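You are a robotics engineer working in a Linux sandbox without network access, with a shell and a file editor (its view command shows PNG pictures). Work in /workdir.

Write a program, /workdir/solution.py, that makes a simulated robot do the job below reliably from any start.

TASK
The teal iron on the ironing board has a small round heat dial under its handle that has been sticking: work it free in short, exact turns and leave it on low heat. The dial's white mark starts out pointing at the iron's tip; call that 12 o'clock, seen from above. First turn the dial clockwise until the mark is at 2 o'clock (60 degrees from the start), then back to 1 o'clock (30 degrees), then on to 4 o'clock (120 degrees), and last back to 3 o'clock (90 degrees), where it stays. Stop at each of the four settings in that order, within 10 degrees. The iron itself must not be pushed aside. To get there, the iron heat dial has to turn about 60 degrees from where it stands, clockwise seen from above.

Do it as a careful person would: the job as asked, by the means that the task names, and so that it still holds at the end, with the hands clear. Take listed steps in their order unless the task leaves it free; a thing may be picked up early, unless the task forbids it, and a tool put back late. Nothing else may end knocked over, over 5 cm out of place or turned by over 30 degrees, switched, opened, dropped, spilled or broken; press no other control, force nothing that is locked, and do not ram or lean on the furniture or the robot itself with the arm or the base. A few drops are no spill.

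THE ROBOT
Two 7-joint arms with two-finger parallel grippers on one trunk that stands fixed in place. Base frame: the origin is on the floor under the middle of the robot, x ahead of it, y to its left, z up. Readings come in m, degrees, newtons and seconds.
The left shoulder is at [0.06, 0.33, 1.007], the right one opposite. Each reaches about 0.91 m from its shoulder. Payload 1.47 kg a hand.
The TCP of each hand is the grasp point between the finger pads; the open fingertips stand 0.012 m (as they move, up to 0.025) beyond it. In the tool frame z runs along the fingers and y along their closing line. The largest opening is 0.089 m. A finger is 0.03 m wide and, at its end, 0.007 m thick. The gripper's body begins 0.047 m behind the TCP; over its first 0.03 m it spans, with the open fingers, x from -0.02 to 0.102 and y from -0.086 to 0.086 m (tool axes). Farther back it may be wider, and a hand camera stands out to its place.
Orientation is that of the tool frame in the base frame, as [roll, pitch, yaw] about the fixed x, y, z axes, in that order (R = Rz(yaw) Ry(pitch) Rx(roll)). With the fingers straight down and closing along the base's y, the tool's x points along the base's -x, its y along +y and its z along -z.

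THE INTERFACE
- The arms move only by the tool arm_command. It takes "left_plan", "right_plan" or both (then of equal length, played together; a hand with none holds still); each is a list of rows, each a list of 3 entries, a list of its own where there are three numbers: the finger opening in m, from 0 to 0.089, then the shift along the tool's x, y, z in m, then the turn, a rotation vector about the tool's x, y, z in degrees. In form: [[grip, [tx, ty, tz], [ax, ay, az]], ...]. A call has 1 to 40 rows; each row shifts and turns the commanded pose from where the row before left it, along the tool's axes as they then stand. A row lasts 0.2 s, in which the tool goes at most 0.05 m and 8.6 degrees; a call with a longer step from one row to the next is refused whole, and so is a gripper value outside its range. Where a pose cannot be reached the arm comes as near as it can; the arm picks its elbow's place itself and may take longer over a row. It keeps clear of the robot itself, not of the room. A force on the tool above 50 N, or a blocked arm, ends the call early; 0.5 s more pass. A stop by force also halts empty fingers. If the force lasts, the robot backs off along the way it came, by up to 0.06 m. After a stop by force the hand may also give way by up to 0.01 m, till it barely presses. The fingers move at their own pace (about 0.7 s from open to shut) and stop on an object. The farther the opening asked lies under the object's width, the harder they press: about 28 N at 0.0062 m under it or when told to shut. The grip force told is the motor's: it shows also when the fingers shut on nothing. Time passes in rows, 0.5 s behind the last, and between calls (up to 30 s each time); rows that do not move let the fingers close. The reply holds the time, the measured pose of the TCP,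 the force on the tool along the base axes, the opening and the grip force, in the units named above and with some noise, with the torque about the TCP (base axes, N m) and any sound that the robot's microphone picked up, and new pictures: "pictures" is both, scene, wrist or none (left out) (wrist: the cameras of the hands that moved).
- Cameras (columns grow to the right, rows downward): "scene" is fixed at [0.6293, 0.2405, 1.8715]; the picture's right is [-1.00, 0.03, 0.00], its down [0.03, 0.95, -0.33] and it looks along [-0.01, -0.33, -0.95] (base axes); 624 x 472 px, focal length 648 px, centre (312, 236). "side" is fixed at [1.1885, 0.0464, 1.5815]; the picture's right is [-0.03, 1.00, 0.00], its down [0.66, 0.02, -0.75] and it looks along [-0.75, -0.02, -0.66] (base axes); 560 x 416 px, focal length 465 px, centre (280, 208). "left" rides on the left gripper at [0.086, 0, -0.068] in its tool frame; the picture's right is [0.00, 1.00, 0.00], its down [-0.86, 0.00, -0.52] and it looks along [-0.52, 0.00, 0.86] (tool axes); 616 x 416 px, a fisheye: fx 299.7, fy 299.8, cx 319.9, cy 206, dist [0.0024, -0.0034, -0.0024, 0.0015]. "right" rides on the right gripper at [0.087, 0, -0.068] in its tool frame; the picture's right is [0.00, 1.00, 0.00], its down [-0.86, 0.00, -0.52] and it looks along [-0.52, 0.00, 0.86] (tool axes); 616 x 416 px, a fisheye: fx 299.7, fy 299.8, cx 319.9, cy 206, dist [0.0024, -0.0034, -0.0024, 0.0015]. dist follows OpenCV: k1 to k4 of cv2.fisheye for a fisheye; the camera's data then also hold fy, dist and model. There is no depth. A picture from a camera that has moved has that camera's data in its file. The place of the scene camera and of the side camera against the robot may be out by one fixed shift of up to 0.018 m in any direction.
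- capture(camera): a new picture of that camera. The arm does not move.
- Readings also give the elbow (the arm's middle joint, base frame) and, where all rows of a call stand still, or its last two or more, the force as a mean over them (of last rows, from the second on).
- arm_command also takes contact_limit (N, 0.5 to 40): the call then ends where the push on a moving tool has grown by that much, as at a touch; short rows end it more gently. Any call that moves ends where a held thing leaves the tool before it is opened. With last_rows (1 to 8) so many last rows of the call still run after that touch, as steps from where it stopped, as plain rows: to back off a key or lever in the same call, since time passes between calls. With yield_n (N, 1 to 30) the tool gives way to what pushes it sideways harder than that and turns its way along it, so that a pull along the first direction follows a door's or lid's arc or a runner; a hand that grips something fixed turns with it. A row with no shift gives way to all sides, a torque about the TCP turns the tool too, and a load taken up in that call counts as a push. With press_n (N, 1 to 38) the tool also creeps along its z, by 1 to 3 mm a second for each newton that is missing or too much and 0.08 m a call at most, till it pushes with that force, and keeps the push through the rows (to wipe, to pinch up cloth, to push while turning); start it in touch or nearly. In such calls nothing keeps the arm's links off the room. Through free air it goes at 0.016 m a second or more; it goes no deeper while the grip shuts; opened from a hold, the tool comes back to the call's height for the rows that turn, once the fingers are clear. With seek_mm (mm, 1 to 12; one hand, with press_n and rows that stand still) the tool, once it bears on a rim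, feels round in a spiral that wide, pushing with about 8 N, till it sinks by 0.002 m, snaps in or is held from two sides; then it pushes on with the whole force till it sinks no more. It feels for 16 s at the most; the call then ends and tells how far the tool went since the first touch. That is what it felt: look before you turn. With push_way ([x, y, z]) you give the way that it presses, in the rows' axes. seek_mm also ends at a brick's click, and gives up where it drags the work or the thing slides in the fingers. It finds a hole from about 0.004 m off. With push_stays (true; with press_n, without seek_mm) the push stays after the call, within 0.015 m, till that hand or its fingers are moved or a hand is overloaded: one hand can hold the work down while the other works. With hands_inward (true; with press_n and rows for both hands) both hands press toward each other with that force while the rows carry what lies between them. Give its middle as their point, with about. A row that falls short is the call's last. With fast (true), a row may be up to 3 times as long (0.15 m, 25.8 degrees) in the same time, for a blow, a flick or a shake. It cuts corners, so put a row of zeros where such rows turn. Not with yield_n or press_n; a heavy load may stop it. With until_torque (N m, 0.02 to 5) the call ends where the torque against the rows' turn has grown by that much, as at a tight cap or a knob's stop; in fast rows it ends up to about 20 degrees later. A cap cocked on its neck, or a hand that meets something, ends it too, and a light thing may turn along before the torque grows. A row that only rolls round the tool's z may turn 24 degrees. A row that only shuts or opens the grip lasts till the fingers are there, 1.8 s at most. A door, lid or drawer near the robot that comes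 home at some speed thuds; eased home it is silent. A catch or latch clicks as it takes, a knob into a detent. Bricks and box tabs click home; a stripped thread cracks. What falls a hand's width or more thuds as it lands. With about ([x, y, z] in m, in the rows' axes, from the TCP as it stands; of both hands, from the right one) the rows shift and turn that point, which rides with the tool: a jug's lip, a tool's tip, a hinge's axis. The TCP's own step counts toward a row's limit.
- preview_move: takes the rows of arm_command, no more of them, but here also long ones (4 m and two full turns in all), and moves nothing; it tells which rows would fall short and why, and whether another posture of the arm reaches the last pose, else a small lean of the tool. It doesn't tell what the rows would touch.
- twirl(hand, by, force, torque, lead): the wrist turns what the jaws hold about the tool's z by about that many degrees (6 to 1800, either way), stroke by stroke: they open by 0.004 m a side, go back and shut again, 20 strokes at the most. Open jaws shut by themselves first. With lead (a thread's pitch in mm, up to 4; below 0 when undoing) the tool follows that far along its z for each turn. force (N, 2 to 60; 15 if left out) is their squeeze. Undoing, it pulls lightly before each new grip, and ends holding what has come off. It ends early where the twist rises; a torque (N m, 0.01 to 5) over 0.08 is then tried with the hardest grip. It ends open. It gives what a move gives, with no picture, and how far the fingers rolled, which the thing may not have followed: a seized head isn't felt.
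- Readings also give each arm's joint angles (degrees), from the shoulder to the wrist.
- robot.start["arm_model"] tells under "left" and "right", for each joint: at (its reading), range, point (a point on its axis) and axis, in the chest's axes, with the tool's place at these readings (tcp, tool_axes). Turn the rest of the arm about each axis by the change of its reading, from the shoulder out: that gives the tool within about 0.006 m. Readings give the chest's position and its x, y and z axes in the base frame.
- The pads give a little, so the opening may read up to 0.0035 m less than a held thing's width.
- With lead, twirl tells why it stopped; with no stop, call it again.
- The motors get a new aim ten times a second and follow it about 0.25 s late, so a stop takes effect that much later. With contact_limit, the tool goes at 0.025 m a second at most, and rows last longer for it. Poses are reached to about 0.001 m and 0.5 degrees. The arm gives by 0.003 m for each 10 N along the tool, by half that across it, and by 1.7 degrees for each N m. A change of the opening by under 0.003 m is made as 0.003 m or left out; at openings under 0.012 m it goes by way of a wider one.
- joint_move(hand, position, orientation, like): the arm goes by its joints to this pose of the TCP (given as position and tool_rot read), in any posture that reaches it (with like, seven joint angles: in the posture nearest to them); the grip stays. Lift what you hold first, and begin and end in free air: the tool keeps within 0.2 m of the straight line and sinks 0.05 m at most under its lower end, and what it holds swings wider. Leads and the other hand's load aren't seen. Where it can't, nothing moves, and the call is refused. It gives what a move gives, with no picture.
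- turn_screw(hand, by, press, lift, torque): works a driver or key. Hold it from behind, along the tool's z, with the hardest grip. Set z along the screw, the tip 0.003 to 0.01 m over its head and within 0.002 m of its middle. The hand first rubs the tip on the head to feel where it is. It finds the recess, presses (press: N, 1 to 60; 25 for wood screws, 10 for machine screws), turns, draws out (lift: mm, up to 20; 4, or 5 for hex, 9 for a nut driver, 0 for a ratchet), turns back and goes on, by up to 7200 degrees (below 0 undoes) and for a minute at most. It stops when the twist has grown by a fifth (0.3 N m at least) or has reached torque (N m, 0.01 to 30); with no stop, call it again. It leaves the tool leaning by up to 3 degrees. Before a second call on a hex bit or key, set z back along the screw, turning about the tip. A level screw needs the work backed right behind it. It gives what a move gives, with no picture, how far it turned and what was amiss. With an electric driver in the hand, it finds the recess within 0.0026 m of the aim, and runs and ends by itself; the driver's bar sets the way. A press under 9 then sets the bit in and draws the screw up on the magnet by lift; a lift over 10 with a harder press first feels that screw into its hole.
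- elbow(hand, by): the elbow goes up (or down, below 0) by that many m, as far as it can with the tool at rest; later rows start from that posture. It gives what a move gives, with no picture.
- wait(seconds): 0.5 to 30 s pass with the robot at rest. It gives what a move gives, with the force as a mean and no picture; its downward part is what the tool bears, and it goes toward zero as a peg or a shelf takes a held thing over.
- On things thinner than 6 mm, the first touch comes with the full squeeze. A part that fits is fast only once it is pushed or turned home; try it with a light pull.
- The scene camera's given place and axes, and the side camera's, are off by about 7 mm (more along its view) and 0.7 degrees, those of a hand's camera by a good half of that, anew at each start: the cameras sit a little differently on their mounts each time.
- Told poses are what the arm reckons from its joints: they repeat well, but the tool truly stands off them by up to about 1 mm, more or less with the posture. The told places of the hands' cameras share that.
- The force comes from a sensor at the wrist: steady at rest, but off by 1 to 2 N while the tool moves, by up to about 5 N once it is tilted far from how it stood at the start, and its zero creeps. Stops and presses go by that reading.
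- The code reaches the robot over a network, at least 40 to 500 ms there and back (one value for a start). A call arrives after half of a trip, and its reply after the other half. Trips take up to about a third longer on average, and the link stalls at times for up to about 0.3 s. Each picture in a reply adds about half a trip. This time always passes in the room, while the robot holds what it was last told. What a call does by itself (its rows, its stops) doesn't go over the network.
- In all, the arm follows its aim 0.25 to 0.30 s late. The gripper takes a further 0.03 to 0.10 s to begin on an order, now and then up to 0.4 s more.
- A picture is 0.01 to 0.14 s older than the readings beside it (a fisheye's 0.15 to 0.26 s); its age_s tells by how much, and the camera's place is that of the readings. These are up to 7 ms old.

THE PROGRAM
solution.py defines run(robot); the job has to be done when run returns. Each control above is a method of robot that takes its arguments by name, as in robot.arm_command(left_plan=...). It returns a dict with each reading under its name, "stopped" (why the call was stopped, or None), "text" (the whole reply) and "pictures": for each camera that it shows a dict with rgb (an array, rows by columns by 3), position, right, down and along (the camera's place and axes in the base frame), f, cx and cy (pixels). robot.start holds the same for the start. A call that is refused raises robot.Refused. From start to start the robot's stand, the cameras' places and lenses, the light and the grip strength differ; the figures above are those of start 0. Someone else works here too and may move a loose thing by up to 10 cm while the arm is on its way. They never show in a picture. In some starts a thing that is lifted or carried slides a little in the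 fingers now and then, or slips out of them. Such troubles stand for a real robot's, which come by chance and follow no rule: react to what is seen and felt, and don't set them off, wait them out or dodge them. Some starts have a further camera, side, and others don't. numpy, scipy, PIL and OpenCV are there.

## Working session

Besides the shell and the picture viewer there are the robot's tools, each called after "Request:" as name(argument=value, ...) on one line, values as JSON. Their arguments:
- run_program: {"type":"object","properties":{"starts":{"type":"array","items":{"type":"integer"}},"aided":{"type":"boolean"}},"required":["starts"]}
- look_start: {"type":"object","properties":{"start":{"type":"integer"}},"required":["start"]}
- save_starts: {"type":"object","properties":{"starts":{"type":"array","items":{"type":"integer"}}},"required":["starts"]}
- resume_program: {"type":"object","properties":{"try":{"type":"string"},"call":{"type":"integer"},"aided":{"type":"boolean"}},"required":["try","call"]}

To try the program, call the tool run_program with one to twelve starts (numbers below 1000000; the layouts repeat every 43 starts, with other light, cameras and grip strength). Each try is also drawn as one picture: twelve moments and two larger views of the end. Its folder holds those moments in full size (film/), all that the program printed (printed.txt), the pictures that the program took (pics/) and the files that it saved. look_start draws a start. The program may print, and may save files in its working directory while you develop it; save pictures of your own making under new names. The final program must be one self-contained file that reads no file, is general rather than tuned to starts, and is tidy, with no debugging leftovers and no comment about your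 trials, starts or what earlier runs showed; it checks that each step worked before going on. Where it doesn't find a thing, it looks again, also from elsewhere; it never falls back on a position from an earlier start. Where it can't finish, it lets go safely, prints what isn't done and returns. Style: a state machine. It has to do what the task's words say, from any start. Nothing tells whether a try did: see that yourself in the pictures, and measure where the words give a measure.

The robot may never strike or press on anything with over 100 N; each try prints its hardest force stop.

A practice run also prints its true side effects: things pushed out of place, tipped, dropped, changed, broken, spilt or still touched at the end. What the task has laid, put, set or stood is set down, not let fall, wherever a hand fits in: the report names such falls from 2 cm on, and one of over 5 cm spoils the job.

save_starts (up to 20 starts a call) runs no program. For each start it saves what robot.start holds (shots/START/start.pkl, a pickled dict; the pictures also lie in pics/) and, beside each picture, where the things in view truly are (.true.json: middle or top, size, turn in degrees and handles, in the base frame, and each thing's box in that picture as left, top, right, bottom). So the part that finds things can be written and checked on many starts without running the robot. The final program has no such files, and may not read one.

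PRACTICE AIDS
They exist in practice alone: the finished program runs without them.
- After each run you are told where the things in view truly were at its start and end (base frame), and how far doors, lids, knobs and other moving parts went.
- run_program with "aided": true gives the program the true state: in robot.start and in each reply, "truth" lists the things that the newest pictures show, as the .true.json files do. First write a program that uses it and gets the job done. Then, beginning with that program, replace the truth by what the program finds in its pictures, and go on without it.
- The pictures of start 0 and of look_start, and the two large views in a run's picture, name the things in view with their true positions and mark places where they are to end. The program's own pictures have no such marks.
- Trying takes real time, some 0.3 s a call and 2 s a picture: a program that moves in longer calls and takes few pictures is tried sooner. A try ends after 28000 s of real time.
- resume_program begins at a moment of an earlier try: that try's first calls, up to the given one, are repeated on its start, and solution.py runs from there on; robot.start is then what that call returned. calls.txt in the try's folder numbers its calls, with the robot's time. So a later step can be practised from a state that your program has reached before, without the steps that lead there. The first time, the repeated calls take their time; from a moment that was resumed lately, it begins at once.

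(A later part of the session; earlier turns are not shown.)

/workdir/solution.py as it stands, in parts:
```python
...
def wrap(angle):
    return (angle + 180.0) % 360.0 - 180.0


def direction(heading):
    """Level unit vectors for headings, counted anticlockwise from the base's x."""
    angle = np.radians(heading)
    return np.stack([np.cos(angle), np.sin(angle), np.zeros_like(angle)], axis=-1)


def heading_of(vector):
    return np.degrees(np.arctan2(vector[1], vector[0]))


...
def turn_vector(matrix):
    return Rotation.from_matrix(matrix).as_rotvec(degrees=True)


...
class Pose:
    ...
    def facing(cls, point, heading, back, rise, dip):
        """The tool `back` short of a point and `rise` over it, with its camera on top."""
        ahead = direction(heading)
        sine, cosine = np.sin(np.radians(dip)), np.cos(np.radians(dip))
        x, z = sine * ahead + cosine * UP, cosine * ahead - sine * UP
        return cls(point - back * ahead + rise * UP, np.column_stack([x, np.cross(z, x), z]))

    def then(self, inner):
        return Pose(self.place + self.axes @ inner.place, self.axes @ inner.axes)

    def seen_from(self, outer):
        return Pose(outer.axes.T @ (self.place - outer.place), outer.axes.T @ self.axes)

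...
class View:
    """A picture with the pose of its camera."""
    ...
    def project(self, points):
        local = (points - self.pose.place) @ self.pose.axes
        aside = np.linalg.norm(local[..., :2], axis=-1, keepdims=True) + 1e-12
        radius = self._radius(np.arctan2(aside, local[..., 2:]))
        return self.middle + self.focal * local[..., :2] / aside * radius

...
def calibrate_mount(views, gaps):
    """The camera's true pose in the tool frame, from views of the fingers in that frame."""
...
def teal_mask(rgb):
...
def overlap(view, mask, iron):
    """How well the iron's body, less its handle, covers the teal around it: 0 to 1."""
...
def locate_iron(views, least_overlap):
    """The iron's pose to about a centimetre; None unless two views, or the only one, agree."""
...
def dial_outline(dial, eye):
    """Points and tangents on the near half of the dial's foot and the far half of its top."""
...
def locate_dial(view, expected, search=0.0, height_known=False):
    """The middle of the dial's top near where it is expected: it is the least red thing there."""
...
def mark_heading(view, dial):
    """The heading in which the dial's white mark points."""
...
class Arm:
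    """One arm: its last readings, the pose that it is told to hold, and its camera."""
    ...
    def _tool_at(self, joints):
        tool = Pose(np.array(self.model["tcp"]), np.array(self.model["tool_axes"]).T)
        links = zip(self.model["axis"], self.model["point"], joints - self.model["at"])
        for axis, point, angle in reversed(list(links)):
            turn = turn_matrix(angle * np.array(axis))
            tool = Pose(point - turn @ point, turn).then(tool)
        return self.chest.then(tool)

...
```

View /workdir/runs/006_start1/film.png

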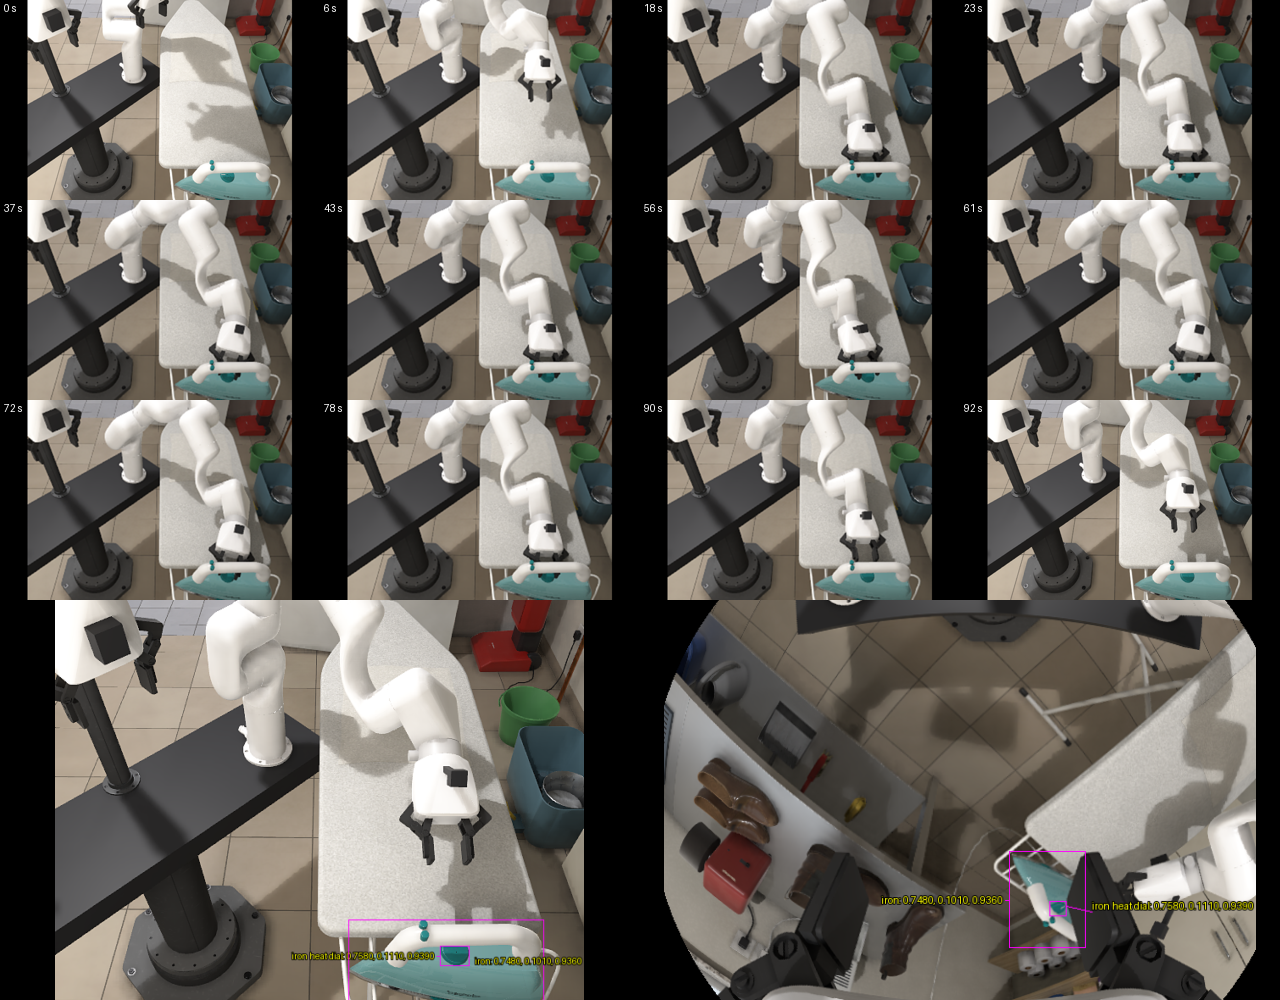

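```bash
cd /workdir && cat > off1.py <<'EOF'
import pickle, glob, time, numpy as np, sys
import solution as S
from scipy.spatial.transform import Rotation as Rot
np.set_printoptions(suppress=True,precision=2,linewidth=180)
def pose(r):
    return S.Pose(np.array(r['left_position']),Rot.from_euler('xyz',r['left_tool_rot'],degrees=True).as_matrix())
for f in ['runs/005_start0/views.pkl']+sorted(glob.glob('runs/006_start*/views.pkl')):
    V=pickle.load(open(f,'rb'))
    print(f)
    fv=[v for v in V if v['tag']=='fingers'][:2]
    t=time.time()
    views=[S.View(v['pictures']['left'],S.View(v['pictures']['left']).pose.seen_from(pose(v))) for v in fv]
    told=views[0].pose
    m=S.calibrate_mount(views,[v['left_finger_gap'] for v in fv])
    print(' mount',(m.place-told.place)*1000,S.turn_vector(m.axes@told.axes.T),'%.2fs'%(time.time()-t))
    T={x['name']:x for x in V[0]['truth']}
    c=np.array(T['iron heat dial']['centre']); c[2]=0.944
    dial=None
    for v in V:
        if 'left' not in v['pictures']: continue
        view=S.View(v['pictures']['left'],pose(v).then(m))
        T={x['name']:x for x in v['truth']}
        if v['tag'] in('fingers',) or (v['tag']=='far'):
            t=time.time()
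            iron=S.locate_iron([view],0.5)
            if iron is None: print('  ',v['tag'],'no iron'); continue
            print('  ',v['tag'],'iron',(iron.dial-c)*1000,'%.1f'%S.wrap(iron.tip+135),'ov %.2f'%S.overlap(view,S.teal_mask(view.rgb),iron),'%.2fs'%(time.time()-t),end=' ')
            try:
                dial=S.locate_dial(view,iron.dial,0.024)
                print('dial',(dial-c)*1000,'mark %.1f'%S.wrap(-135-S.mark_heading(view,dial)),'true',T.get('iron heat dial',{}).get('now'),'%.2fs'%(time.time()-t))
            except S.Setback as e: print(e)
        elif v['tag'] in ('front','near','in','open','out','back'):
            try:
                dial=S.locate_dial(view,dial,0.006 if v['tag']=='front' else 0,height_known=v['tag'] in('open','back','in'))
                print('  ',v['tag'],'dial',(dial-c)*1000,'mark err %.1f'%(S.wrap(-135-S.mark_heading(view,dial))-T['iron heat dial']['now']),T['iron heat dial']['now'])
            except S.Setback as e: print('  ',v['tag'],e)
EOF
python3 off1.py
```

```text
runs/005_start0/views.pkl
 mount [-2.68 -7.1   4.13] [-0.25  0.34  0.02] 0.39s
   fingers iron [ 5.82 -4.88  1.21] 1.4 ov 0.91 0.27s dial [ 0.46 -1.33  1.63] mark -15.3 true 0.0 0.42s
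   fingers iron [ 7.02 -5.4   0.62] 1.0 ov 0.91 0.25s dial [ 0.23 -0.79  2.07] mark -15.4 true 0.0 0.39s
   far iron [ 5.04 -3.98  1.61] 1.4 ov 0.89 0.25s dial [ 0.92 -0.89  1.04] mark -13.3 true 0.0 0.40s
   front dial [-0.02 -0.6   1.88] mark err -18.4 0.0
   near dial [0.06 0.17 0.74] mark err -13.1 0.0
   in dial [0.34 0.09 0.74] mark err -8.9 0.0
   open dial [ 0.06 -0.29  0.74] mark err -8.9 15.1
   back dial [0.41 0.2  0.74] mark err -9.0 15.1
   open dial [-0.25 -0.46  0.74] mark err -7.7 45.5
   back dial [ 0.31 -1.15  0.74] mark err -7.4 45.5
   open dial [ 0.42 -0.2   0.74] mark err -6.7 45.1
   back dial [0.63 0.21 0.74] mark err -5.4 45.1
   open dial [ 0.11 -0.21  0.74] mark err -4.7 74.8
   back dial [ 0.44 -0.03  0.74] mark err -1.1 74.8
   open dial [ 0.09 -0.83  0.74] mark err -0.6 104.7
   back dial [ 0.18 -0.3   0.74] mark err 1.2 104.7
   open dial [1.29 0.04 0.74] mark err 1.0 89.9
   back dial [ 0.65 -0.28  0.74] mark err -0.6 89.9
   out dial [0.14 0.33 1.69] mark err -0.2 89.9
   far iron [ 6.44 -4.03  1.16] 1.0 ov 0.89 0.26s dial [ 1.73 -1.68  0.39] mark 89.6 true 89.9 0.45s
runs/006_start1/views.pkl
 mount [-6.42  5.47  1.2 ] [-0.16 -0.53 -0.14] 0.33s
   fingers iron [ 5.98 -4.39 -0.8 ] 1.1 ov 0.91 0.24s dial [ 0.05 -0.73 -0.12] mark -16.4 true 0.0 0.39s
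   fingers iron [ 5.45 -4.51 -0.59] 1.7 ov 0.91 0.24s dial [ 0.3  -0.95 -0.54] mark -15.5 true 0.0 0.39s
   far iron [ 6.46 -3.82 -2.33] 0.7 ov 0.88 0.26s dial [ 0.33 -0.23 -0.13] mark -13.8 true 0.0 0.41s
   front dial [-0.58 -0.07  0.56] mark err -18.4 0.0
   near dial [-0.04 -0.07 -0.05] mark err -13.5 0.0
   in dial [ 0.25 -0.59 -0.05] mark err -10.1 0.0
   open dial [-0.01 -0.48 -0.05] mark err -10.7 14.8
   back dial [ 0.28 -0.54 -0.05] mark err -8.8 14.8
   open dial [ 0.08 -0.78 -0.05] mark err -8.1 45.1
   back dial [ 0.07 -0.42 -0.05] mark err -7.0 45.1
   open dial [ 0.26 -0.52 -0.05] mark err -7.1 44.4
   back dial [ 0.36 -0.17 -0.05] mark err -4.9 44.4
   open dial [ 0.17 -0.9  -0.05] mark err -4.3 74.3
   back dial [ 0.48 -0.77 -0.05] mark err 0.1 74.3
   open dial [ 0.12 -0.76 -0.05] mark err 0.5 104.1
   back dial [ 0.49 -0.52 -0.05] mark err 2.6 104.1
   open dial [ 0.27 -0.79 -0.05] mark err 2.4 89.6
   back dial [ 0.17 -0.69 -0.05] mark err 0.7 89.6
   out dial [-0.05 -0.72  0.53] mark err 0.8 89.6
   far iron [ 6.26 -4.29 -1.46] 0.9 ov 0.88 0.25s dial [ 0.71 -1.45 -0.52] mark 89.8 true 89.6 0.43s
runs/006_start2/views.pkl
 mount [-3.87  0.85  4.25] [-0.03  0.18  0.03] 0.30s
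   fingers iron [ 8.07 -3.92 -1.18] 1.2 ov 0.91 0.24s dial [ 2.14 -0.62 -0.12] mark -15.8 true 0.0 0.40s
   fingers iron [ 8.52 -5.69 -1.85] 0.9 ov 0.91 0.26s dial [ 1.87 -0.28  0.54] mark -15.5 true 0.0 0.41s
   far iron [ 7.58 -2.83 -1.14] 0.9 ov 0.88 0.24s dial [1.57 0.06 0.1 ] mark -13.6 true 0.0 0.39s
   front dial [0.26 0.61 0.83] mark err -16.8 0.0
   near dial [0.82 0.64 0.39] mark err -13.2 0.0
   in dial [0.59 0.34 0.39] mark err -9.4 0.0
   open dial [ 0.51 -0.1   0.39] mark err -9.9 14.9
   back dial [0.52 0.07 0.39] mark err -8.0 14.9
   open dial [ 0.15 -0.33  0.39] mark err -7.4 45.0
   back dial [ 0.46 -0.25  0.39] mark err -6.3 45.0
   open dial [ 0.25 -0.19  0.39] mark err -6.1 44.9
   back dial [ 0.39 -0.19  0.39] mark err -4.8 44.9
   open dial [ 0.4  -0.43  0.39] mark err -4.3 74.3
   back dial [ 0.24 -0.32  0.39] mark err -0.6 74.3
   open dial [ 0.2  -0.45  0.39] mark err 0.0 104.0
   back dial [ 0.17 -0.37  0.39] mark err 1.9 104.0
   open dial [ 0.21 -0.45  0.39] mark err 1.6 89.6
   back dial [ 0.31 -0.4   0.39] mark err 0.1 89.6
   out dial [0.15 0.1  0.92] mark err 0.1 89.6
   far iron [ 8.55 -4.65 -2.71] 0.5 ov 0.89 0.26s dial [ 1.63 -1.72 -0.84] mark 88.8 true 89.6 0.45s
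runs/006_start3/views.pkl
 mount [-2.58  1.92  4.23] [-0.39  0.23 -0.19] 0.31s
   fingers iron [ 7.5 -6.5 -1.1] 1.4 ov 0.91 0.24s dial [ 0.58 -1.66  1.02] mark -15.6 true 0.0 0.39s
   fingers iron [ 7.23 -5.97 -0.18] 1.6 ov 0.91 0.33s dial [ 0.42 -1.56  1.16] mark -14.1 true 0.0 0.54s
   far iron [ 5.93 -4.48 -0.96] 1.0 ov 0.89 0.27s dial [ 0.74 -1.4  -0.03] mark -13.2 true 0.0 0.42s
   front dial [-0.43 -0.74  0.88] mark err -16.3 0.0
   near dial [-0.4  -1.17  0.9 ] mark err -12.9 0.0
   in dial [-0.32 -0.42  0.9 ] mark err -8.5 0.0
   open dial [ 0.14 -1.36  0.9 ] mark err -9.1 15.1
   back dial [ 0.32 -0.68  0.9 ] mark err -7.9 15.1
   open dial [ 0.11 -1.24  0.9 ] mark err -6.9 45.0
   back dial [ 0.3  -0.89  0.9 ] mark err -5.7 45.0
   open dial [ 0.44 -0.96  0.9 ] mark err -5.7 44.0
   back dial [ 0.56 -0.75  0.9 ] mark err -4.7 44.0
   open dial [ 0.45 -1.    0.9 ] mark err -4.1 73.8
   back dial [ 0.48 -0.87  0.9 ] mark err -0.5 73.8
   open dial [ 0.48 -1.14  0.9 ] mark err -0.1 103.5
   back dial [ 0.5  -0.84  0.9 ] mark err 1.7 103.5
   open dial [ 0.36 -0.87  0.9 ] mark err 1.7 89.7
   back dial [ 0.47 -0.94  0.9 ] mark err 0.3 89.7
   out dial [ 0.5  -0.31  1.05] mark err 0.5 89.7
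   far iron [ 6.62 -5.51 -0.84] 1.1 ov 0.89 0.28s dial [ 1.49 -1.73  0.39] mark 89.6 true 89.7 0.48s
runs/006_start4/views.pkl
 mount [-1.56 -4.02  0.01] [ 0.2  -0.32 -0.36] 0.31s
   fingers iron [ 8.36 -5.72 -3.81] 1.1 ov 0.91 0.26s dial [ 0.9  -0.33 -0.95] mark -15.3 true 0.0 0.42s
   fingers iron [ 8.39 -5.64 -4.03] 0.8 ov 0.91 0.30s dial [ 0.63 -0.1  -0.72] mark -16.8 true 0.0 0.50s
   far iron [ 5.72 -2.46 -2.48] 1.1 ov 0.88 0.35s dial [ 0.3   0.36 -1.  ] mark -13.8 true 0.0 0.54s
   front dial [-0.94  1.24  0.48] mark err -17.0 0.0
   near dial [ 0.09  0.93 -0.63] mark err -13.4 0.0
   in dial [ 0.1   0.4  -0.63] mark err -11.0 0.0
   open dial [ 0.17  0.05 -0.63] mark err -10.8 14.7
   back dial [ 0.22  0.53 -0.63] mark err -9.4 14.7
   open dial [ 0.05 -0.35 -0.63] mark err -8.9 44.5
   back dial [ 0.26  0.2  -0.63] mark err -7.7 44.5
   open dial [-0.17  0.32 -0.63] mark err -7.6 44.4
   back dial [ 0.06  0.43 -0.63] mark err -5.7 44.4
   open dial [-0.06 -0.61 -0.63] mark err -5.1 74.2
   back dial [ 0.07  0.25 -0.63] mark err -1.1 74.2
   open dial [-0.12 -0.33 -0.63] mark err -0.3 104.5
   back dial [ 0.06 -0.14 -0.63] mark err 1.5 104.5
   open dial [ 0.05  0.12 -0.63] mark err 1.1 89.7
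   back dial [-0.06  0.08 -0.63] mark err -0.5 89.7
   out dial [-0.61  0.62  0.32] mark err -0.1 89.7
   far iron [ 6.03 -3.17 -2.06] 0.9 ov 0.88 0.30s dial [ 0.65 -0.45 -1.  ] mark 89.5 true 89.7 0.49s
runs/006_start5/views.pkl
 mount [ 3.75  0.9  -3.06] [-0.33  0.47 -0.21] 0.44s
   fingers iron [ 7.64 -5.35 -2.3 ] 0.9 ov 0.91 0.38s dial [ 0.32 -0.39  0.1 ] mark -14.8 true 0.0 0.57s
   fingers iron [ 6.78 -3.89 -0.89] 1.2 ov 0.91 0.27s dial [ 0.09 -0.15  0.4 ] mark -14.9 true 0.0 0.47s
   far iron [ 6.03 -3.09 -1.7 ] 0.8 ov 0.89 0.39s dial [ 1.53 -0.8  -1.84] mark -12.9 true 0.0 0.60s
   front dial [ 0.25 -0.3  -0.63] mark err -16.9 0.0
   near dial [ 0.54 -0.24 -0.91] mark err -13.6 0.0
   in dial [ 0.88 -0.52 -0.91] mark err -9.8 0.0
   open dial [ 0.37 -0.44 -0.91] mark err -9.3 15.0
   back dial [ 0.72 -0.1  -0.91] mark err -9.1 15.0
   open dial [ 0.21 -0.85 -0.91] mark err -8.1 45.4
   back dial [ 0.59 -0.59 -0.91] mark err -7.1 45.4
   open dial [ 0.4  -0.66 -0.91] mark err -6.8 44.7
   back dial [ 0.58 -0.29 -0.91] mark err -5.3 44.7
   open dial [ 0.32 -0.78 -0.91] mark err -4.4 74.0
   back dial [ 0.57 -0.34 -0.91] mark err -0.5 74.0
   open dial [ 0.38 -1.01 -0.91] mark err 0.0 103.8
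   back dial [ 0.55 -0.38 -0.91] mark err 1.8 103.8
   open dial [ 0.45 -0.4  -0.91] mark err 1.7 89.7
   back dial [ 0.38 -0.91 -0.91] mark err 0.2 89.7
   out dial [-0.23 -0.26  0.27] mark err 0.2 89.7
   far iron [ 5.97 -4.51 -1.74] 1.0 ov 0.89 0.37s dial [ 1.14 -1.41 -0.96] mark 89.4 true 89.7 0.56s
runs/006_start6/views.pkl
 mount [3.62 4.61 2.03] [-0.35  0.33  0.24] 0.39s
   fingers iron [ 7.87 -5.4  -4.49] 1.0 ov 0.91 0.42s dial [-0.96  0.5   0.08] mark -16.2 true 0.0 0.67s
   fingers iron [ 7.33 -6.36 -4.86] 1.0 ov 0.91 0.30s dial [-1.13  0.68  0.19] mark -15.8 true 0.0 0.48s
   far iron [ 6.53 -3.54 -3.62] 0.6 ov 0.89 0.31s dial [-0.43  0.12 -0.03] mark -12.1 true 0.0 0.47s
   front dial [-1.17 -0.04  0.9 ] mark err -16.9 0.0
   near dial [-0.81 -0.32 -0.08] mark err -12.0 0.0
   in dial [-0.31 -1.01 -0.08] mark err -10.7 0.0
   open dial [-0.22 -0.61 -0.08] mark err -9.8 15.4
   back dial [ 0.02 -0.45 -0.08] mark err -8.1 15.4
   open dial [-0.03 -0.63 -0.08] mark err -7.4 45.3
   back dial [-0.2  -0.77 -0.08] mark err -6.4 45.3
   open dial [ 0.5  -0.72 -0.08] mark err -6.7 44.0
   back dial [ 0.4  -0.47 -0.08] mark err -4.8 44.0
   open dial [ 0.06 -0.85 -0.08] mark err -3.9 73.5
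   back dial [ 0.14 -0.74 -0.08] mark err -0.1 73.5
   open dial [-0.2  -0.89 -0.08] mark err 0.2 102.7
   back dial [ 0.15 -1.01 -0.08] mark err 2.2 102.7
   open dial [ 0.53 -0.73 -0.08] mark err 2.3 90.3
   back dial [ 0.21 -0.8  -0.08] mark err 0.7 90.3
   out dial [ 0.2  -0.55  0.27] mark err 0.6 90.3
   far iron [ 6.42 -5.69 -4.13] 0.6 ov 0.89 0.31s dial [ 0.03 -1.77 -1.07] mark 90.6 true 90.3 0.52s
runs/006_start7/views.pkl
 mount [-2.09 -4.88  7.23] [ 0.22 -0.22 -0.74] 0.33s
   fingers iron [ 7.25 -4.9  -3.21] 1.1 ov 0.91 0.34s dial [-0.62  0.45  0.13] mark -15.2 true 0.0 0.56s
   fingers iron [ 6.16 -4.87 -2.56] 1.1 ov 0.91 0.41s dial [-0.57  0.77  0.37] mark -15.3 true 0.0 0.59s
   far iron [ 6.19 -2.6  -2.06] 0.7 ov 0.89 0.31s dial [ 0.9  -0.14 -1.04] mark -14.3 true 0.0 0.46s
   front dial [-0.16  0.14 -0.36] mark err -17.8 0.0
   near dial [-0.16  0.07 -0.08] mark err -12.5 0.0
   in dial [ 0.19 -0.13 -0.08] mark err -10.2 0.0
   open dial [-0.08 -0.33 -0.08] mark err -8.9 14.8
   back dial [-0.14 -0.13 -0.08] mark err -8.6 14.8
   open dial [ 0.02 -0.36 -0.08] mark err -7.5 44.4
   back dial [-0.12 -0.42 -0.08] mark err -6.8 44.4
   open dial [ 0.11 -0.3  -0.08] mark err -6.8 43.7
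   back dial [ 0.36 -0.15 -0.08] mark err -5.4 43.7
   open dial [ 0.16 -0.77 -0.08] mark err -4.8 72.8
   back dial [-0.09 -0.25 -0.08] mark err -1.3 72.8
   open dial [-0.11 -0.89 -0.08] mark err -0.7 101.8
   back dial [-0.16 -0.47 -0.08] mark err 1.1 101.8
   open dial [ 0.17 -0.57 -0.08] mark err 1.3 90.3
   back dial [ 0.45 -0.63 -0.08] mark err -0.2 90.3
   out dial [-0.07 -0.67 -0.29] mark err -0.3 90.3
   far iron [ 6.21 -4.43 -2.98] 0.5 ov 0.89 0.33s dial [ 0.53 -1.03 -0.49] mark 89.9 true 90.3 0.53s
```

```bash
cd /workdir && cat > off2.py <<'EOF'
import pickle, glob, time, numpy as np, sys, cv2
import solution as S
from scipy.spatial.transform import Rotation as Rot
from PIL import Image
def pose(r):
    return S.Pose(np.array(r['left_position']),Rot.from_euler('xyz',r['left_tool_rot'],degrees=True).as_matrix())
f='runs/006_start1/views.pkl'
V=pickle.load(open(f,'rb'))
fv=[v for v in V if v['tag']=='fingers'][:2]
views=[S.View(v['pictures']['left'],S.View(v['pictures']['left']).pose.seen_from(pose(v))) for v in fv]
m=S.calibrate_mount(views,[v['left_finger_gap'] for v in fv])
c=np.array([0.758,0.1116,0.944])
tiles=[]
for v in V:
    if 'left' not in v['pictures'] or v['tag'] not in ('far','front','near','in','open'): continue
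    view=S.View(v['pictures']['left'],pose(v).then(m))
    T={x['name']:x for x in v['truth']}
    d=S.locate_dial(view,c,0,True)
    p=view.project(d); h=int(0.03*300/np.linalg.norm(d-view.pose.place))
    x0,y0=int(p[0])-h,int(p[1])-h
    k=400/(2*h)
    im=cv2.resize(v['pictures']['left']['rgb'][y0:y0+2*h,x0:x0+2*h],(400,400),interpolation=cv2.INTER_CUBIC)
    hd=-135-T['iron heat dial']['now']
    for r in np.linspace(0,0.02,11):
        q=(view.project(d+r*S.direction(hd))-[x0,y0]+0.5)*k-0.5
        cv2.circle(im,tuple(np.int32(q)),1,(255,0,0),-1)
    for q in view.project(S.dial_outline(d,view.pose.place)[0]):
        q=(q-[x0,y0]+0.5)*k-0.5
        cv2.circle(im,tuple(np.int32(q)),1,(255,255,0),-1)
    tiles.append(im)
while len(tiles)%4: tiles.append(np.zeros_like(tiles[0]))
Image.fromarray(np.vstack([np.hstack(tiles[i:i+4]) for i in range(0,len(tiles),4)])).save('pics/mark.png')
EOF
python3 off2.py
```

```text
(no output)
```

View /workdir/pics/mark.png

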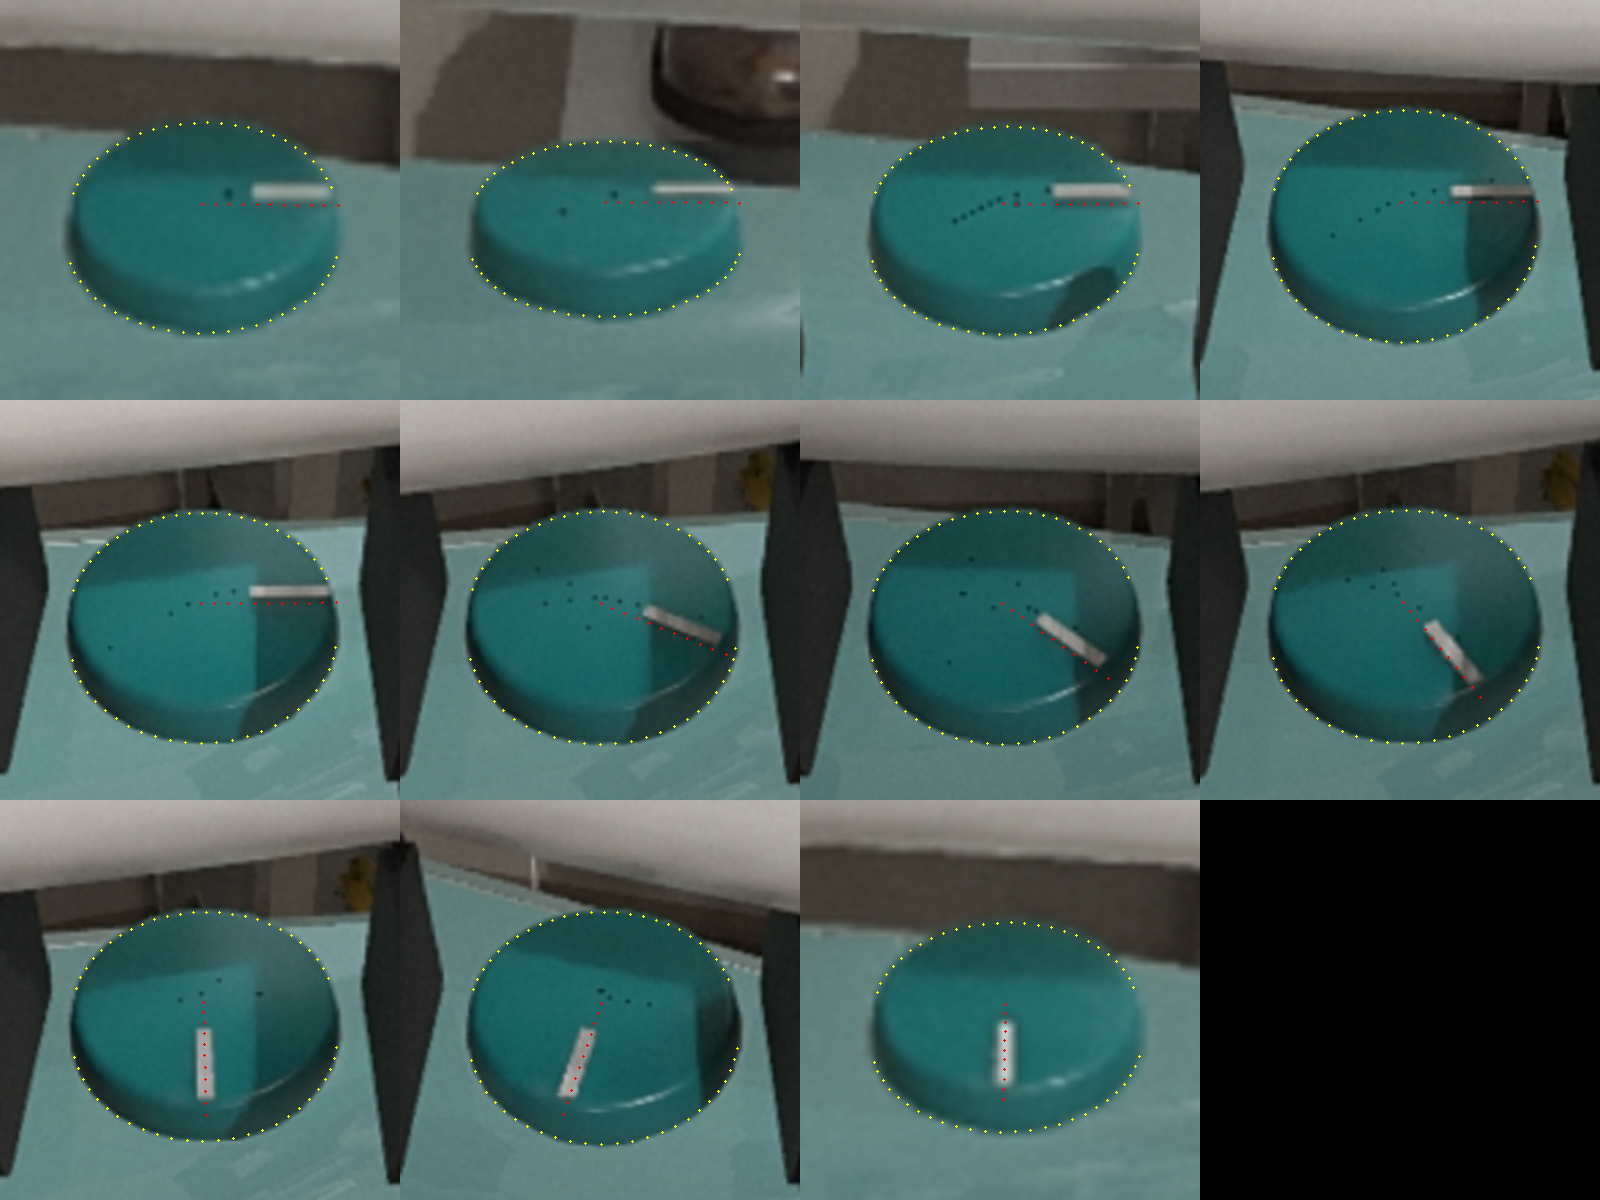

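```bash
cd /workdir && cat > off3.py <<'EOF'
import pickle, glob, time, numpy as np, sys
import solution as S
from scipy.spatial.transform import Rotation as Rot
np.set_printoptions(suppress=True,precision=2,linewidth=180)
def pose(r):
    return S.Pose(np.array(r['left_position']),Rot.from_euler('xyz',r['left_tool_rot'],degrees=True).as_matrix())
data=[]
for f in ['runs/005_start0/views.pkl']+sorted(glob.glob('runs/006_start*/views.pkl')):
    V=pickle.load(open(f,'rb'))
    fv=[v for v in V if v['tag']=='fingers'][:2]
    views=[S.View(v['pictures']['left'],S.View(v['pictures']['left']).pose.seen_from(pose(v))) for v in fv]
    m=S.calibrate_mount(views,[v['left_finger_gap'] for v in fv])
    T={x['name']:x for x in V[0]['truth']}
    c=np.array(T['iron heat dial']['centre']); c[2]=0.944
    dial=c
    for v in V:
        if 'left' not in v['pictures']: continue
        view=S.View(v['pictures']['left'],pose(v).then(m))
        T={x['name']:x for x in v['truth']}
        if v['tag'] in ('fingers','far','front','near','in','open','out','back'):
            dial=S.locate_dial(view,dial,0,height_known=v['tag'] in('open','back','in'))
            data.append((v['tag'],view,dial,T['iron heat dial']['now']))
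for h in (0.0015,0.002,0.0022,0.0024,0.0026,0.003):
    e={}
    for tag,view,dial,now in data:
        e.setdefault(tag,[]).append(S.wrap(-135-S.mark_heading(view,dial+h*S.UP))-now)
    print(h,{k:'%.1f+-%.1f max %.1f'%(np.mean(x),np.std(x),np.abs(x).max()) for k,x in e.items()})
h=0.0022
e={}
for tag,view,dial,now in data:
    if tag in('in','open','back'): e.setdefault((int(round(now/15)*15),tag),[]).append(S.wrap(-135-S.mark_heading(view,dial+h*S.UP))-now)
for k in sorted(e): print(k,np.array(e[k]))
EOF
python3 off3.py
```

```text
0.0015 {'fingers': '-5.9+-0.6 max 7.2', 'far': '-3.0+-2.9 max 6.8', 'front': '-6.0+-0.6 max 7.1', 'near': '-5.2+-0.4 max 5.7', 'in': '-4.2+-0.6 max 5.0', 'open': '-1.8+-1.7 max 4.9', 'back': '-1.4+-1.7 max 4.3', 'out': '0.2+-0.2 max 0.4'}
0.002 {'fingers': '-2.7+-0.6 max 4.0', 'far': '-1.8+-1.7 max 4.3', 'front': '-2.4+-0.6 max 3.3', 'near': '-2.6+-0.3 max 3.1', 'in': '-2.4+-0.5 max 3.2', 'open': '-1.0+-1.0 max 3.0', 'back': '-0.8+-1.0 max 2.6', 'out': '0.2+-0.1 max 0.4'}
0.0022 {'fingers': '-1.4+-0.6 max 2.7', 'far': '-1.3+-1.2 max 3.3', 'front': '-0.9+-0.6 max 1.8', 'near': '-1.6+-0.3 max 2.1', 'in': '-1.7+-0.5 max 2.5', 'open': '-0.6+-0.7 max 2.3', 'back': '-0.6+-0.7 max 2.0', 'out': '0.2+-0.2 max 0.4'}
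0.0024 {'fingers': '-0.1+-0.7 max 1.5', 'far': '-0.8+-0.8 max 2.4', 'front': '0.6+-0.6 max 1.3', 'near': '-0.5+-0.3 max 1.1', 'in': '-1.0+-0.5 max 1.8', 'open': '-0.3+-0.5 max 1.5', 'back': '-0.3+-0.5 max 1.3', 'out': '0.2+-0.2 max 0.5'}
0.0026 {'fingers': '1.2+-0.7 max 2.8', 'far': '-0.3+-0.4 max 1.4', 'front': '2.0+-0.6 max 2.7', 'near': '0.5+-0.3 max 1.0', 'in': '-0.3+-0.5 max 1.1', 'open': '0.1+-0.4 max 0.8', 'back': '-0.1+-0.3 max 0.7', 'out': '0.2+-0.2 max 0.5'}
0.003 {'fingers': '3.8+-0.7 max 5.4', 'far': '0.7+-0.9 max 2.1', 'front': '5.0+-0.6 max 5.7', 'near': '2.5+-0.2 max 2.9', 'in': '1.1+-0.5 max 2.0', 'open': '0.8+-0.7 max 1.9', 'back': '0.4+-0.5 max 1.7', 'out': '0.2+-0.2 max 0.7'}
(0, 'in') [-1.22 -1.63 -1.47 -0.78 -2.22 -1.74 -2.49 -2.07]
(15, 'back') [-1.69 -1.63 -1.05 -0.91 -1.96 -1.84 -1.63 -1.46]
(15, 'open') [-1.33 -2.02 -1.68 -1.2  -2.28 -1.22 -1.37 -1.42]
(45, 'back') [-1.38 -0.76 -1.41 -1.06 -0.88 -0.92 -0.29 -0.71 -1.72 -1.31 -1.44 -1.13 -1.17 -1.13 -1.06 -1.14]
(45, 'open') [-0.66 -0.71 -1.31 -1.49 -0.74 -0.68 -0.43 -0.29 -1.67 -1.53 -1.11 -1.03 -1.06 -1.44 -0.78 -1.17]
(75, 'back') [-0.07 -0.12 -0.32 -0.22 -0.4  -0.25  0.01 -0.27]
(75, 'open') [-0.18 -0.63 -0.4  -0.24 -0.76 -0.39 -0.43 -0.65]
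(90, 'back') [ 0.16  0.06  0.1   0.21 -0.04  0.11  0.16  0.24]
(90, 'open') [-0.05  0.11 -0.08 -0.1  -0.22 -0.01  0.27  0.07]
(105, 'back') [0.31 0.34 0.13 0.14 0.26 0.24 0.48 0.33]
(105, 'open') [0.41 0.36 0.33 0.26 0.39 0.38 0.41 0.35]
```

```bash
cd /workdir && cat > off4.py <<'EOF'
import pickle, glob, time, numpy as np, sys, types
import solution as S
from scipy.optimize import least_squares
np.set_printoptions(suppress=True,precision=2,linewidth=180)
st=pickle.load(open('shots/1/start.pkl','rb'))
print(st.keys())
robot=types.SimpleNamespace(start=st)
L=S.Arm(robot,'left');R=S.Arm(robot,'right')
print(L.model['range'],R.model['range'],L.shoulder,R.shoulder)
for a in (L,R):
    p=a._tool_at(np.array(S.ELBOW_UP)); print(p.place,p.axes[:,0],p.axes[:,2])
V=pickle.load(open('runs/006_start1/views.pkl','rb'))
c=np.array([0.758,0.112,0.944])
def ik(arm,joints,pose):
    def misses(trial):
        miss = arm._tool_at(trial).seen_from(pose)
        return np.concatenate([1000 * miss.place, 4 * S.turn_vector(miss.axes), 0.01 * (trial - joints)])
    f=least_squares(misses, joints, max_nfev=20); return f.x,np.abs(f.fun[:6]).max(),f.nfev
for tag in ('fingers','near','mid'):
    v=[v for v in V if v['tag']==tag][0]
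    j=np.array(v['left_joint angles']); print(tag,j)
    for h in (-69,-62,-47,-32,-25,-21):
        t=time.time()
        print('  ',h,*ik(L,j,S.Pose.facing(c,h,0.014,0.0105,2)),'%.3f'%(time.time()-t))
for v in V:
    if v['tag'] in ('to45','back'): print(v['tag'],round(S.heading_of(S.Rotation.from_euler('xyz',v['left_tool_rot'],degrees=True).as_matrix()[:,2])),v['left_joint angles'])
EOF
python3 off4.py
```

```text
dict_keys(['stopped', 'text', 'clock', 'left_position', 'left_tool_rot', 'left_ft_force', 'left_moment', 'left_finger_gap', 'left_grip_force', 'left_joint angles', 'left_elbow', 'right_position', 'right_tool_rot', 'right_ft_force', 'right_moment', 'right_finger_gap', 'right_grip_force', 'right_joint angles', 'right_elbow', 'chest position', 'chest axes', 'pictures', 'arm_model'])
[[-175.0, 175.0], [-116.0, 118.0], [-175.0, 175.0], [-3.0, 181.0], [-175.0, 175.0], [-95.0, 178.0], [-175.0, 175.0]] [[-175.0, 175.0], [-116.0, 118.0], [-175.0, 175.0], [-3.0, 181.0], [-175.0, 175.0], [-95.0, 178.0], [-175.0, 175.0]] [0.06 0.33 1.01] [ 0.06 -0.33  1.01]
[0.66 0.26 0.98] [ 0.44 -0.25  0.87] [ 0.6  -0.64 -0.48]
[ 0.66 -0.26  0.98] [0.44 0.25 0.87] [ 0.6   0.64 -0.48]
fingers [  -5.7   -8.2   -2.8  133.8   80.9   44.7 -111.9]
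   -69 [  -7.12   44.91    9.57   86.11   97.43   68.77 -132.89] 0.0018465679883215083 8 0.037
   -62 [  -5.02   40.41    8.62   93.06  106.21   63.81 -137.9 ] 0.0018530865642604972 9 0.039
   -47 [   2.33   33.3     5.01  103.28  128.06   55.15 -149.19] 0.0020317605739012807 9 0.040
   -32 [  12.28   29.4    -0.13  108.25  153.22   48.79 -162.27] 0.004369821834916265 9 0.040
   -25 [  16.92   28.61   -2.45  109.13  165.87   46.79 -169.39] 0.005621915770989233 11 0.044
   -21 [  19.23   28.41   -3.44  109.31  173.28   46.02 -173.85] 0.0063135222927491385 11 0.046
near [   0.7   28.1    4.3  111.4  129.8   57.5 -151.4]
   -69 [   0.35   44.47   -1.04   86.33  102.8    73.65 -132.16] 0.002237992158058245 7 0.031
   -62 [   0.67   40.05    1.07   93.31  109.34   67.11 -136.97] 0.0015540327394094468 6 0.027
   -47 [   2.63   33.28    4.66  103.3   128.15   55.27 -149.1 ] 0.00026691535939721593 5 0.022
   -32 [   7.5    29.56    5.2   107.99  152.74   47.77 -164.35] 0.0014942616170631052 6 0.027
   -25 [  10.56   28.71    4.51  108.93  165.52   46.06 -172.41] 0.0024007324073884798 7 0.031
   -21 [  12.25   28.46    4.16  109.2   172.99   45.64 -177.25] 0.002914917877911644 7 0.031
mid [   3.1   32.5    4.9  104.1  131.1   53.9 -150.7]
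   -69 [   0.35   44.47   -1.04   86.33  102.8    73.65 -132.16] 0.0020815753182007717 7 0.031
   -62 [   0.66   40.05    1.09   93.31  109.33   67.1  -136.98] 0.0014537132614595959 6 0.027
   -47 [   2.65   33.28    4.64  103.3   128.15   55.28 -149.09] 0.00018395487276565403 5 0.019
   -32 [   7.79   29.54    4.87  108.01  152.77   47.84 -164.22] 0.001449748216297915 6 0.027
   -25 [  11.08   28.68    3.94  108.94  165.54   46.12 -172.16] 0.0023465814615753165 7 0.031
   -21 [  12.93   28.43    3.42  109.21  173.02   45.68 -176.92] 0.0028605821457364624 7 0.033
back -32 [7.0, 29.6, 5.8, 108.1, 152.6, 47.9, -164.5]
to45 -62 [-0.4, 40.0, 2.4, 93.2, 108.4, 66.5, -136.7]
back -47 [2.4, 33.3, 5.0, 103.4, 128.1, 55.2, -149.1]
to45 -47 [2.4, 33.2, 5.1, 103.5, 128.3, 54.7, -149.2]
back -32 [6.9, 29.6, 5.9, 107.9, 152.3, 47.5, -164.3]
back -32 [5.0, 29.7, 8.1, 108.0, 152.7, 47.2, -165.6]
back -47 [0.3, 33.6, 7.4, 103.1, 127.3, 54.6, -149.6]
back -45 [1.0, 32.8, 7.5, 104.2, 130.9, 53.1, -151.9]
```

```bash
cd /workdir && cat > off5.py <<'EOF'
# false hits of locate_dial when the dial is not where expected
import pickle, glob, time, numpy as np, sys
import solution as S
from scipy.spatial.transform import Rotation as Rot
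np.set_printoptions(suppress=True,precision=2,linewidth=180)
def pose(r):
    return S.Pose(np.array(r['left_position']),Rot.from_euler('xyz',r['left_tool_rot'],degrees=True).as_matrix())
sup=[]
orig=S.fit_outlines
def spy(*a):
    r=orig(*a); sup.append(r[1]); return r
S.fit_outlines=spy
rng=np.random.default_rng(0)
res={}
for f in ['runs/005_start0/views.pkl']+sorted(glob.glob('runs/006_start*/views.pkl')):
    V=pickle.load(open(f,'rb'))
    fv=[v for v in V if v['tag']=='fingers'][:2]
    views=[S.View(v['pictures']['left'],S.View(v['pictures']['left']).pose.seen_from(pose(v))) for v in fv]
    m=S.calibrate_mount(views,[v['left_finger_gap'] for v in fv])
    res.setdefault(('mount','true'),[]).append(sup[-1])
    T={x['name']:x for x in V[0]['truth']}
    c=np.array(T['iron heat dial']['centre']); c[2]=0.944
    for tag in ('fingers','far','front','near','in','open'):
        v=[v for v in V if v['tag']==tag][0]
        view=S.View(v['pictures']['left'],pose(v).then(m))
        inside=tag in('in','open')
        for d in (0,0.002,0.004,0.007,0.01,0.015,0.02,0.03,0.05,0.1):
            e=c+d*S.direction(rng.uniform(0,360))
            try:
                p=S.locate_dial(view,e,0 if inside else 0.006,inside)
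                err=np.linalg.norm(p-c)
                k='true' if err<0.003 else 'FALSE'
                if k=='FALSE': print(f,tag,d,(p-c)*1000,sup[-1])
            except S.Setback: k='rej'
            res.setdefault((tag,k),[]).append((d,sup[-1]))
print(res.pop(('mount','true')))
for k in sorted(res):
    a=np.array(res[k]); print(k,len(a),'d %.3f..%.3f'%(a[:,0].min(),a[:,0].max()),'support %.2f..%.2f'%(a[:,1].min(),a[:,1].max()))
EOF
python3 off5.py
```

```text
runs/005_start0/views.pkl fingers 0.03 [ 2.4  -4.88 -0.94] 0.8461538461538461
runs/006_start1/views.pkl fingers 0.03 [ 1.94 -2.22 -1.71] 0.9807692307692307
runs/006_start4/views.pkl fingers 0.02 [-3.81  2.85  3.15] 0.7692307692307693
runs/006_start4/views.pkl fingers 0.03 [ 7.55 -6.   -6.68] 0.8653846153846154
runs/006_start4/views.pkl far 0.02 [ 5.74 -3.96 -6.94] 0.7307692307692307
runs/006_start6/views.pkl fingers 0.02 [-5.07  2.96  3.58] 0.75
[np.float64(1.0), np.float64(1.0), np.float64(1.0), np.float64(1.0), np.float64(1.0), np.float64(1.0), np.float64(1.0), np.float64(1.0)]
('far', 'FALSE') 1 d 0.020..0.020 support 0.73..0.73
('far', 'rej') 24 d 0.030..0.100 support 0.00..0.54
('far', 'true') 55 d 0.000..0.020 support 0.92..0.98
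('fingers', 'FALSE') 5 d 0.020..0.030 support 0.75..0.98
('fingers', 'rej') 20 d 0.030..0.100 support 0.12..0.56
('fingers', 'true') 55 d 0.000..0.030 support 0.88..0.94
('front', 'rej') 28 d 0.020..0.100 support 0.08..0.60
('front', 'true') 52 d 0.000..0.020 support 0.79..0.94
('in', 'rej') 55 d 0.004..0.100 support 0.00..0.37
('in', 'true') 25 d 0.000..0.007 support 0.81..1.00
('near', 'rej') 31 d 0.015..0.100 support 0.06..0.58
('near', 'true') 49 d 0.000..0.020 support 0.90..0.98
('open', 'rej') 55 d 0.007..0.100 support 0.00..0.38
('open', 'true') 25 d 0.000..0.007 support 0.75..0.98
```

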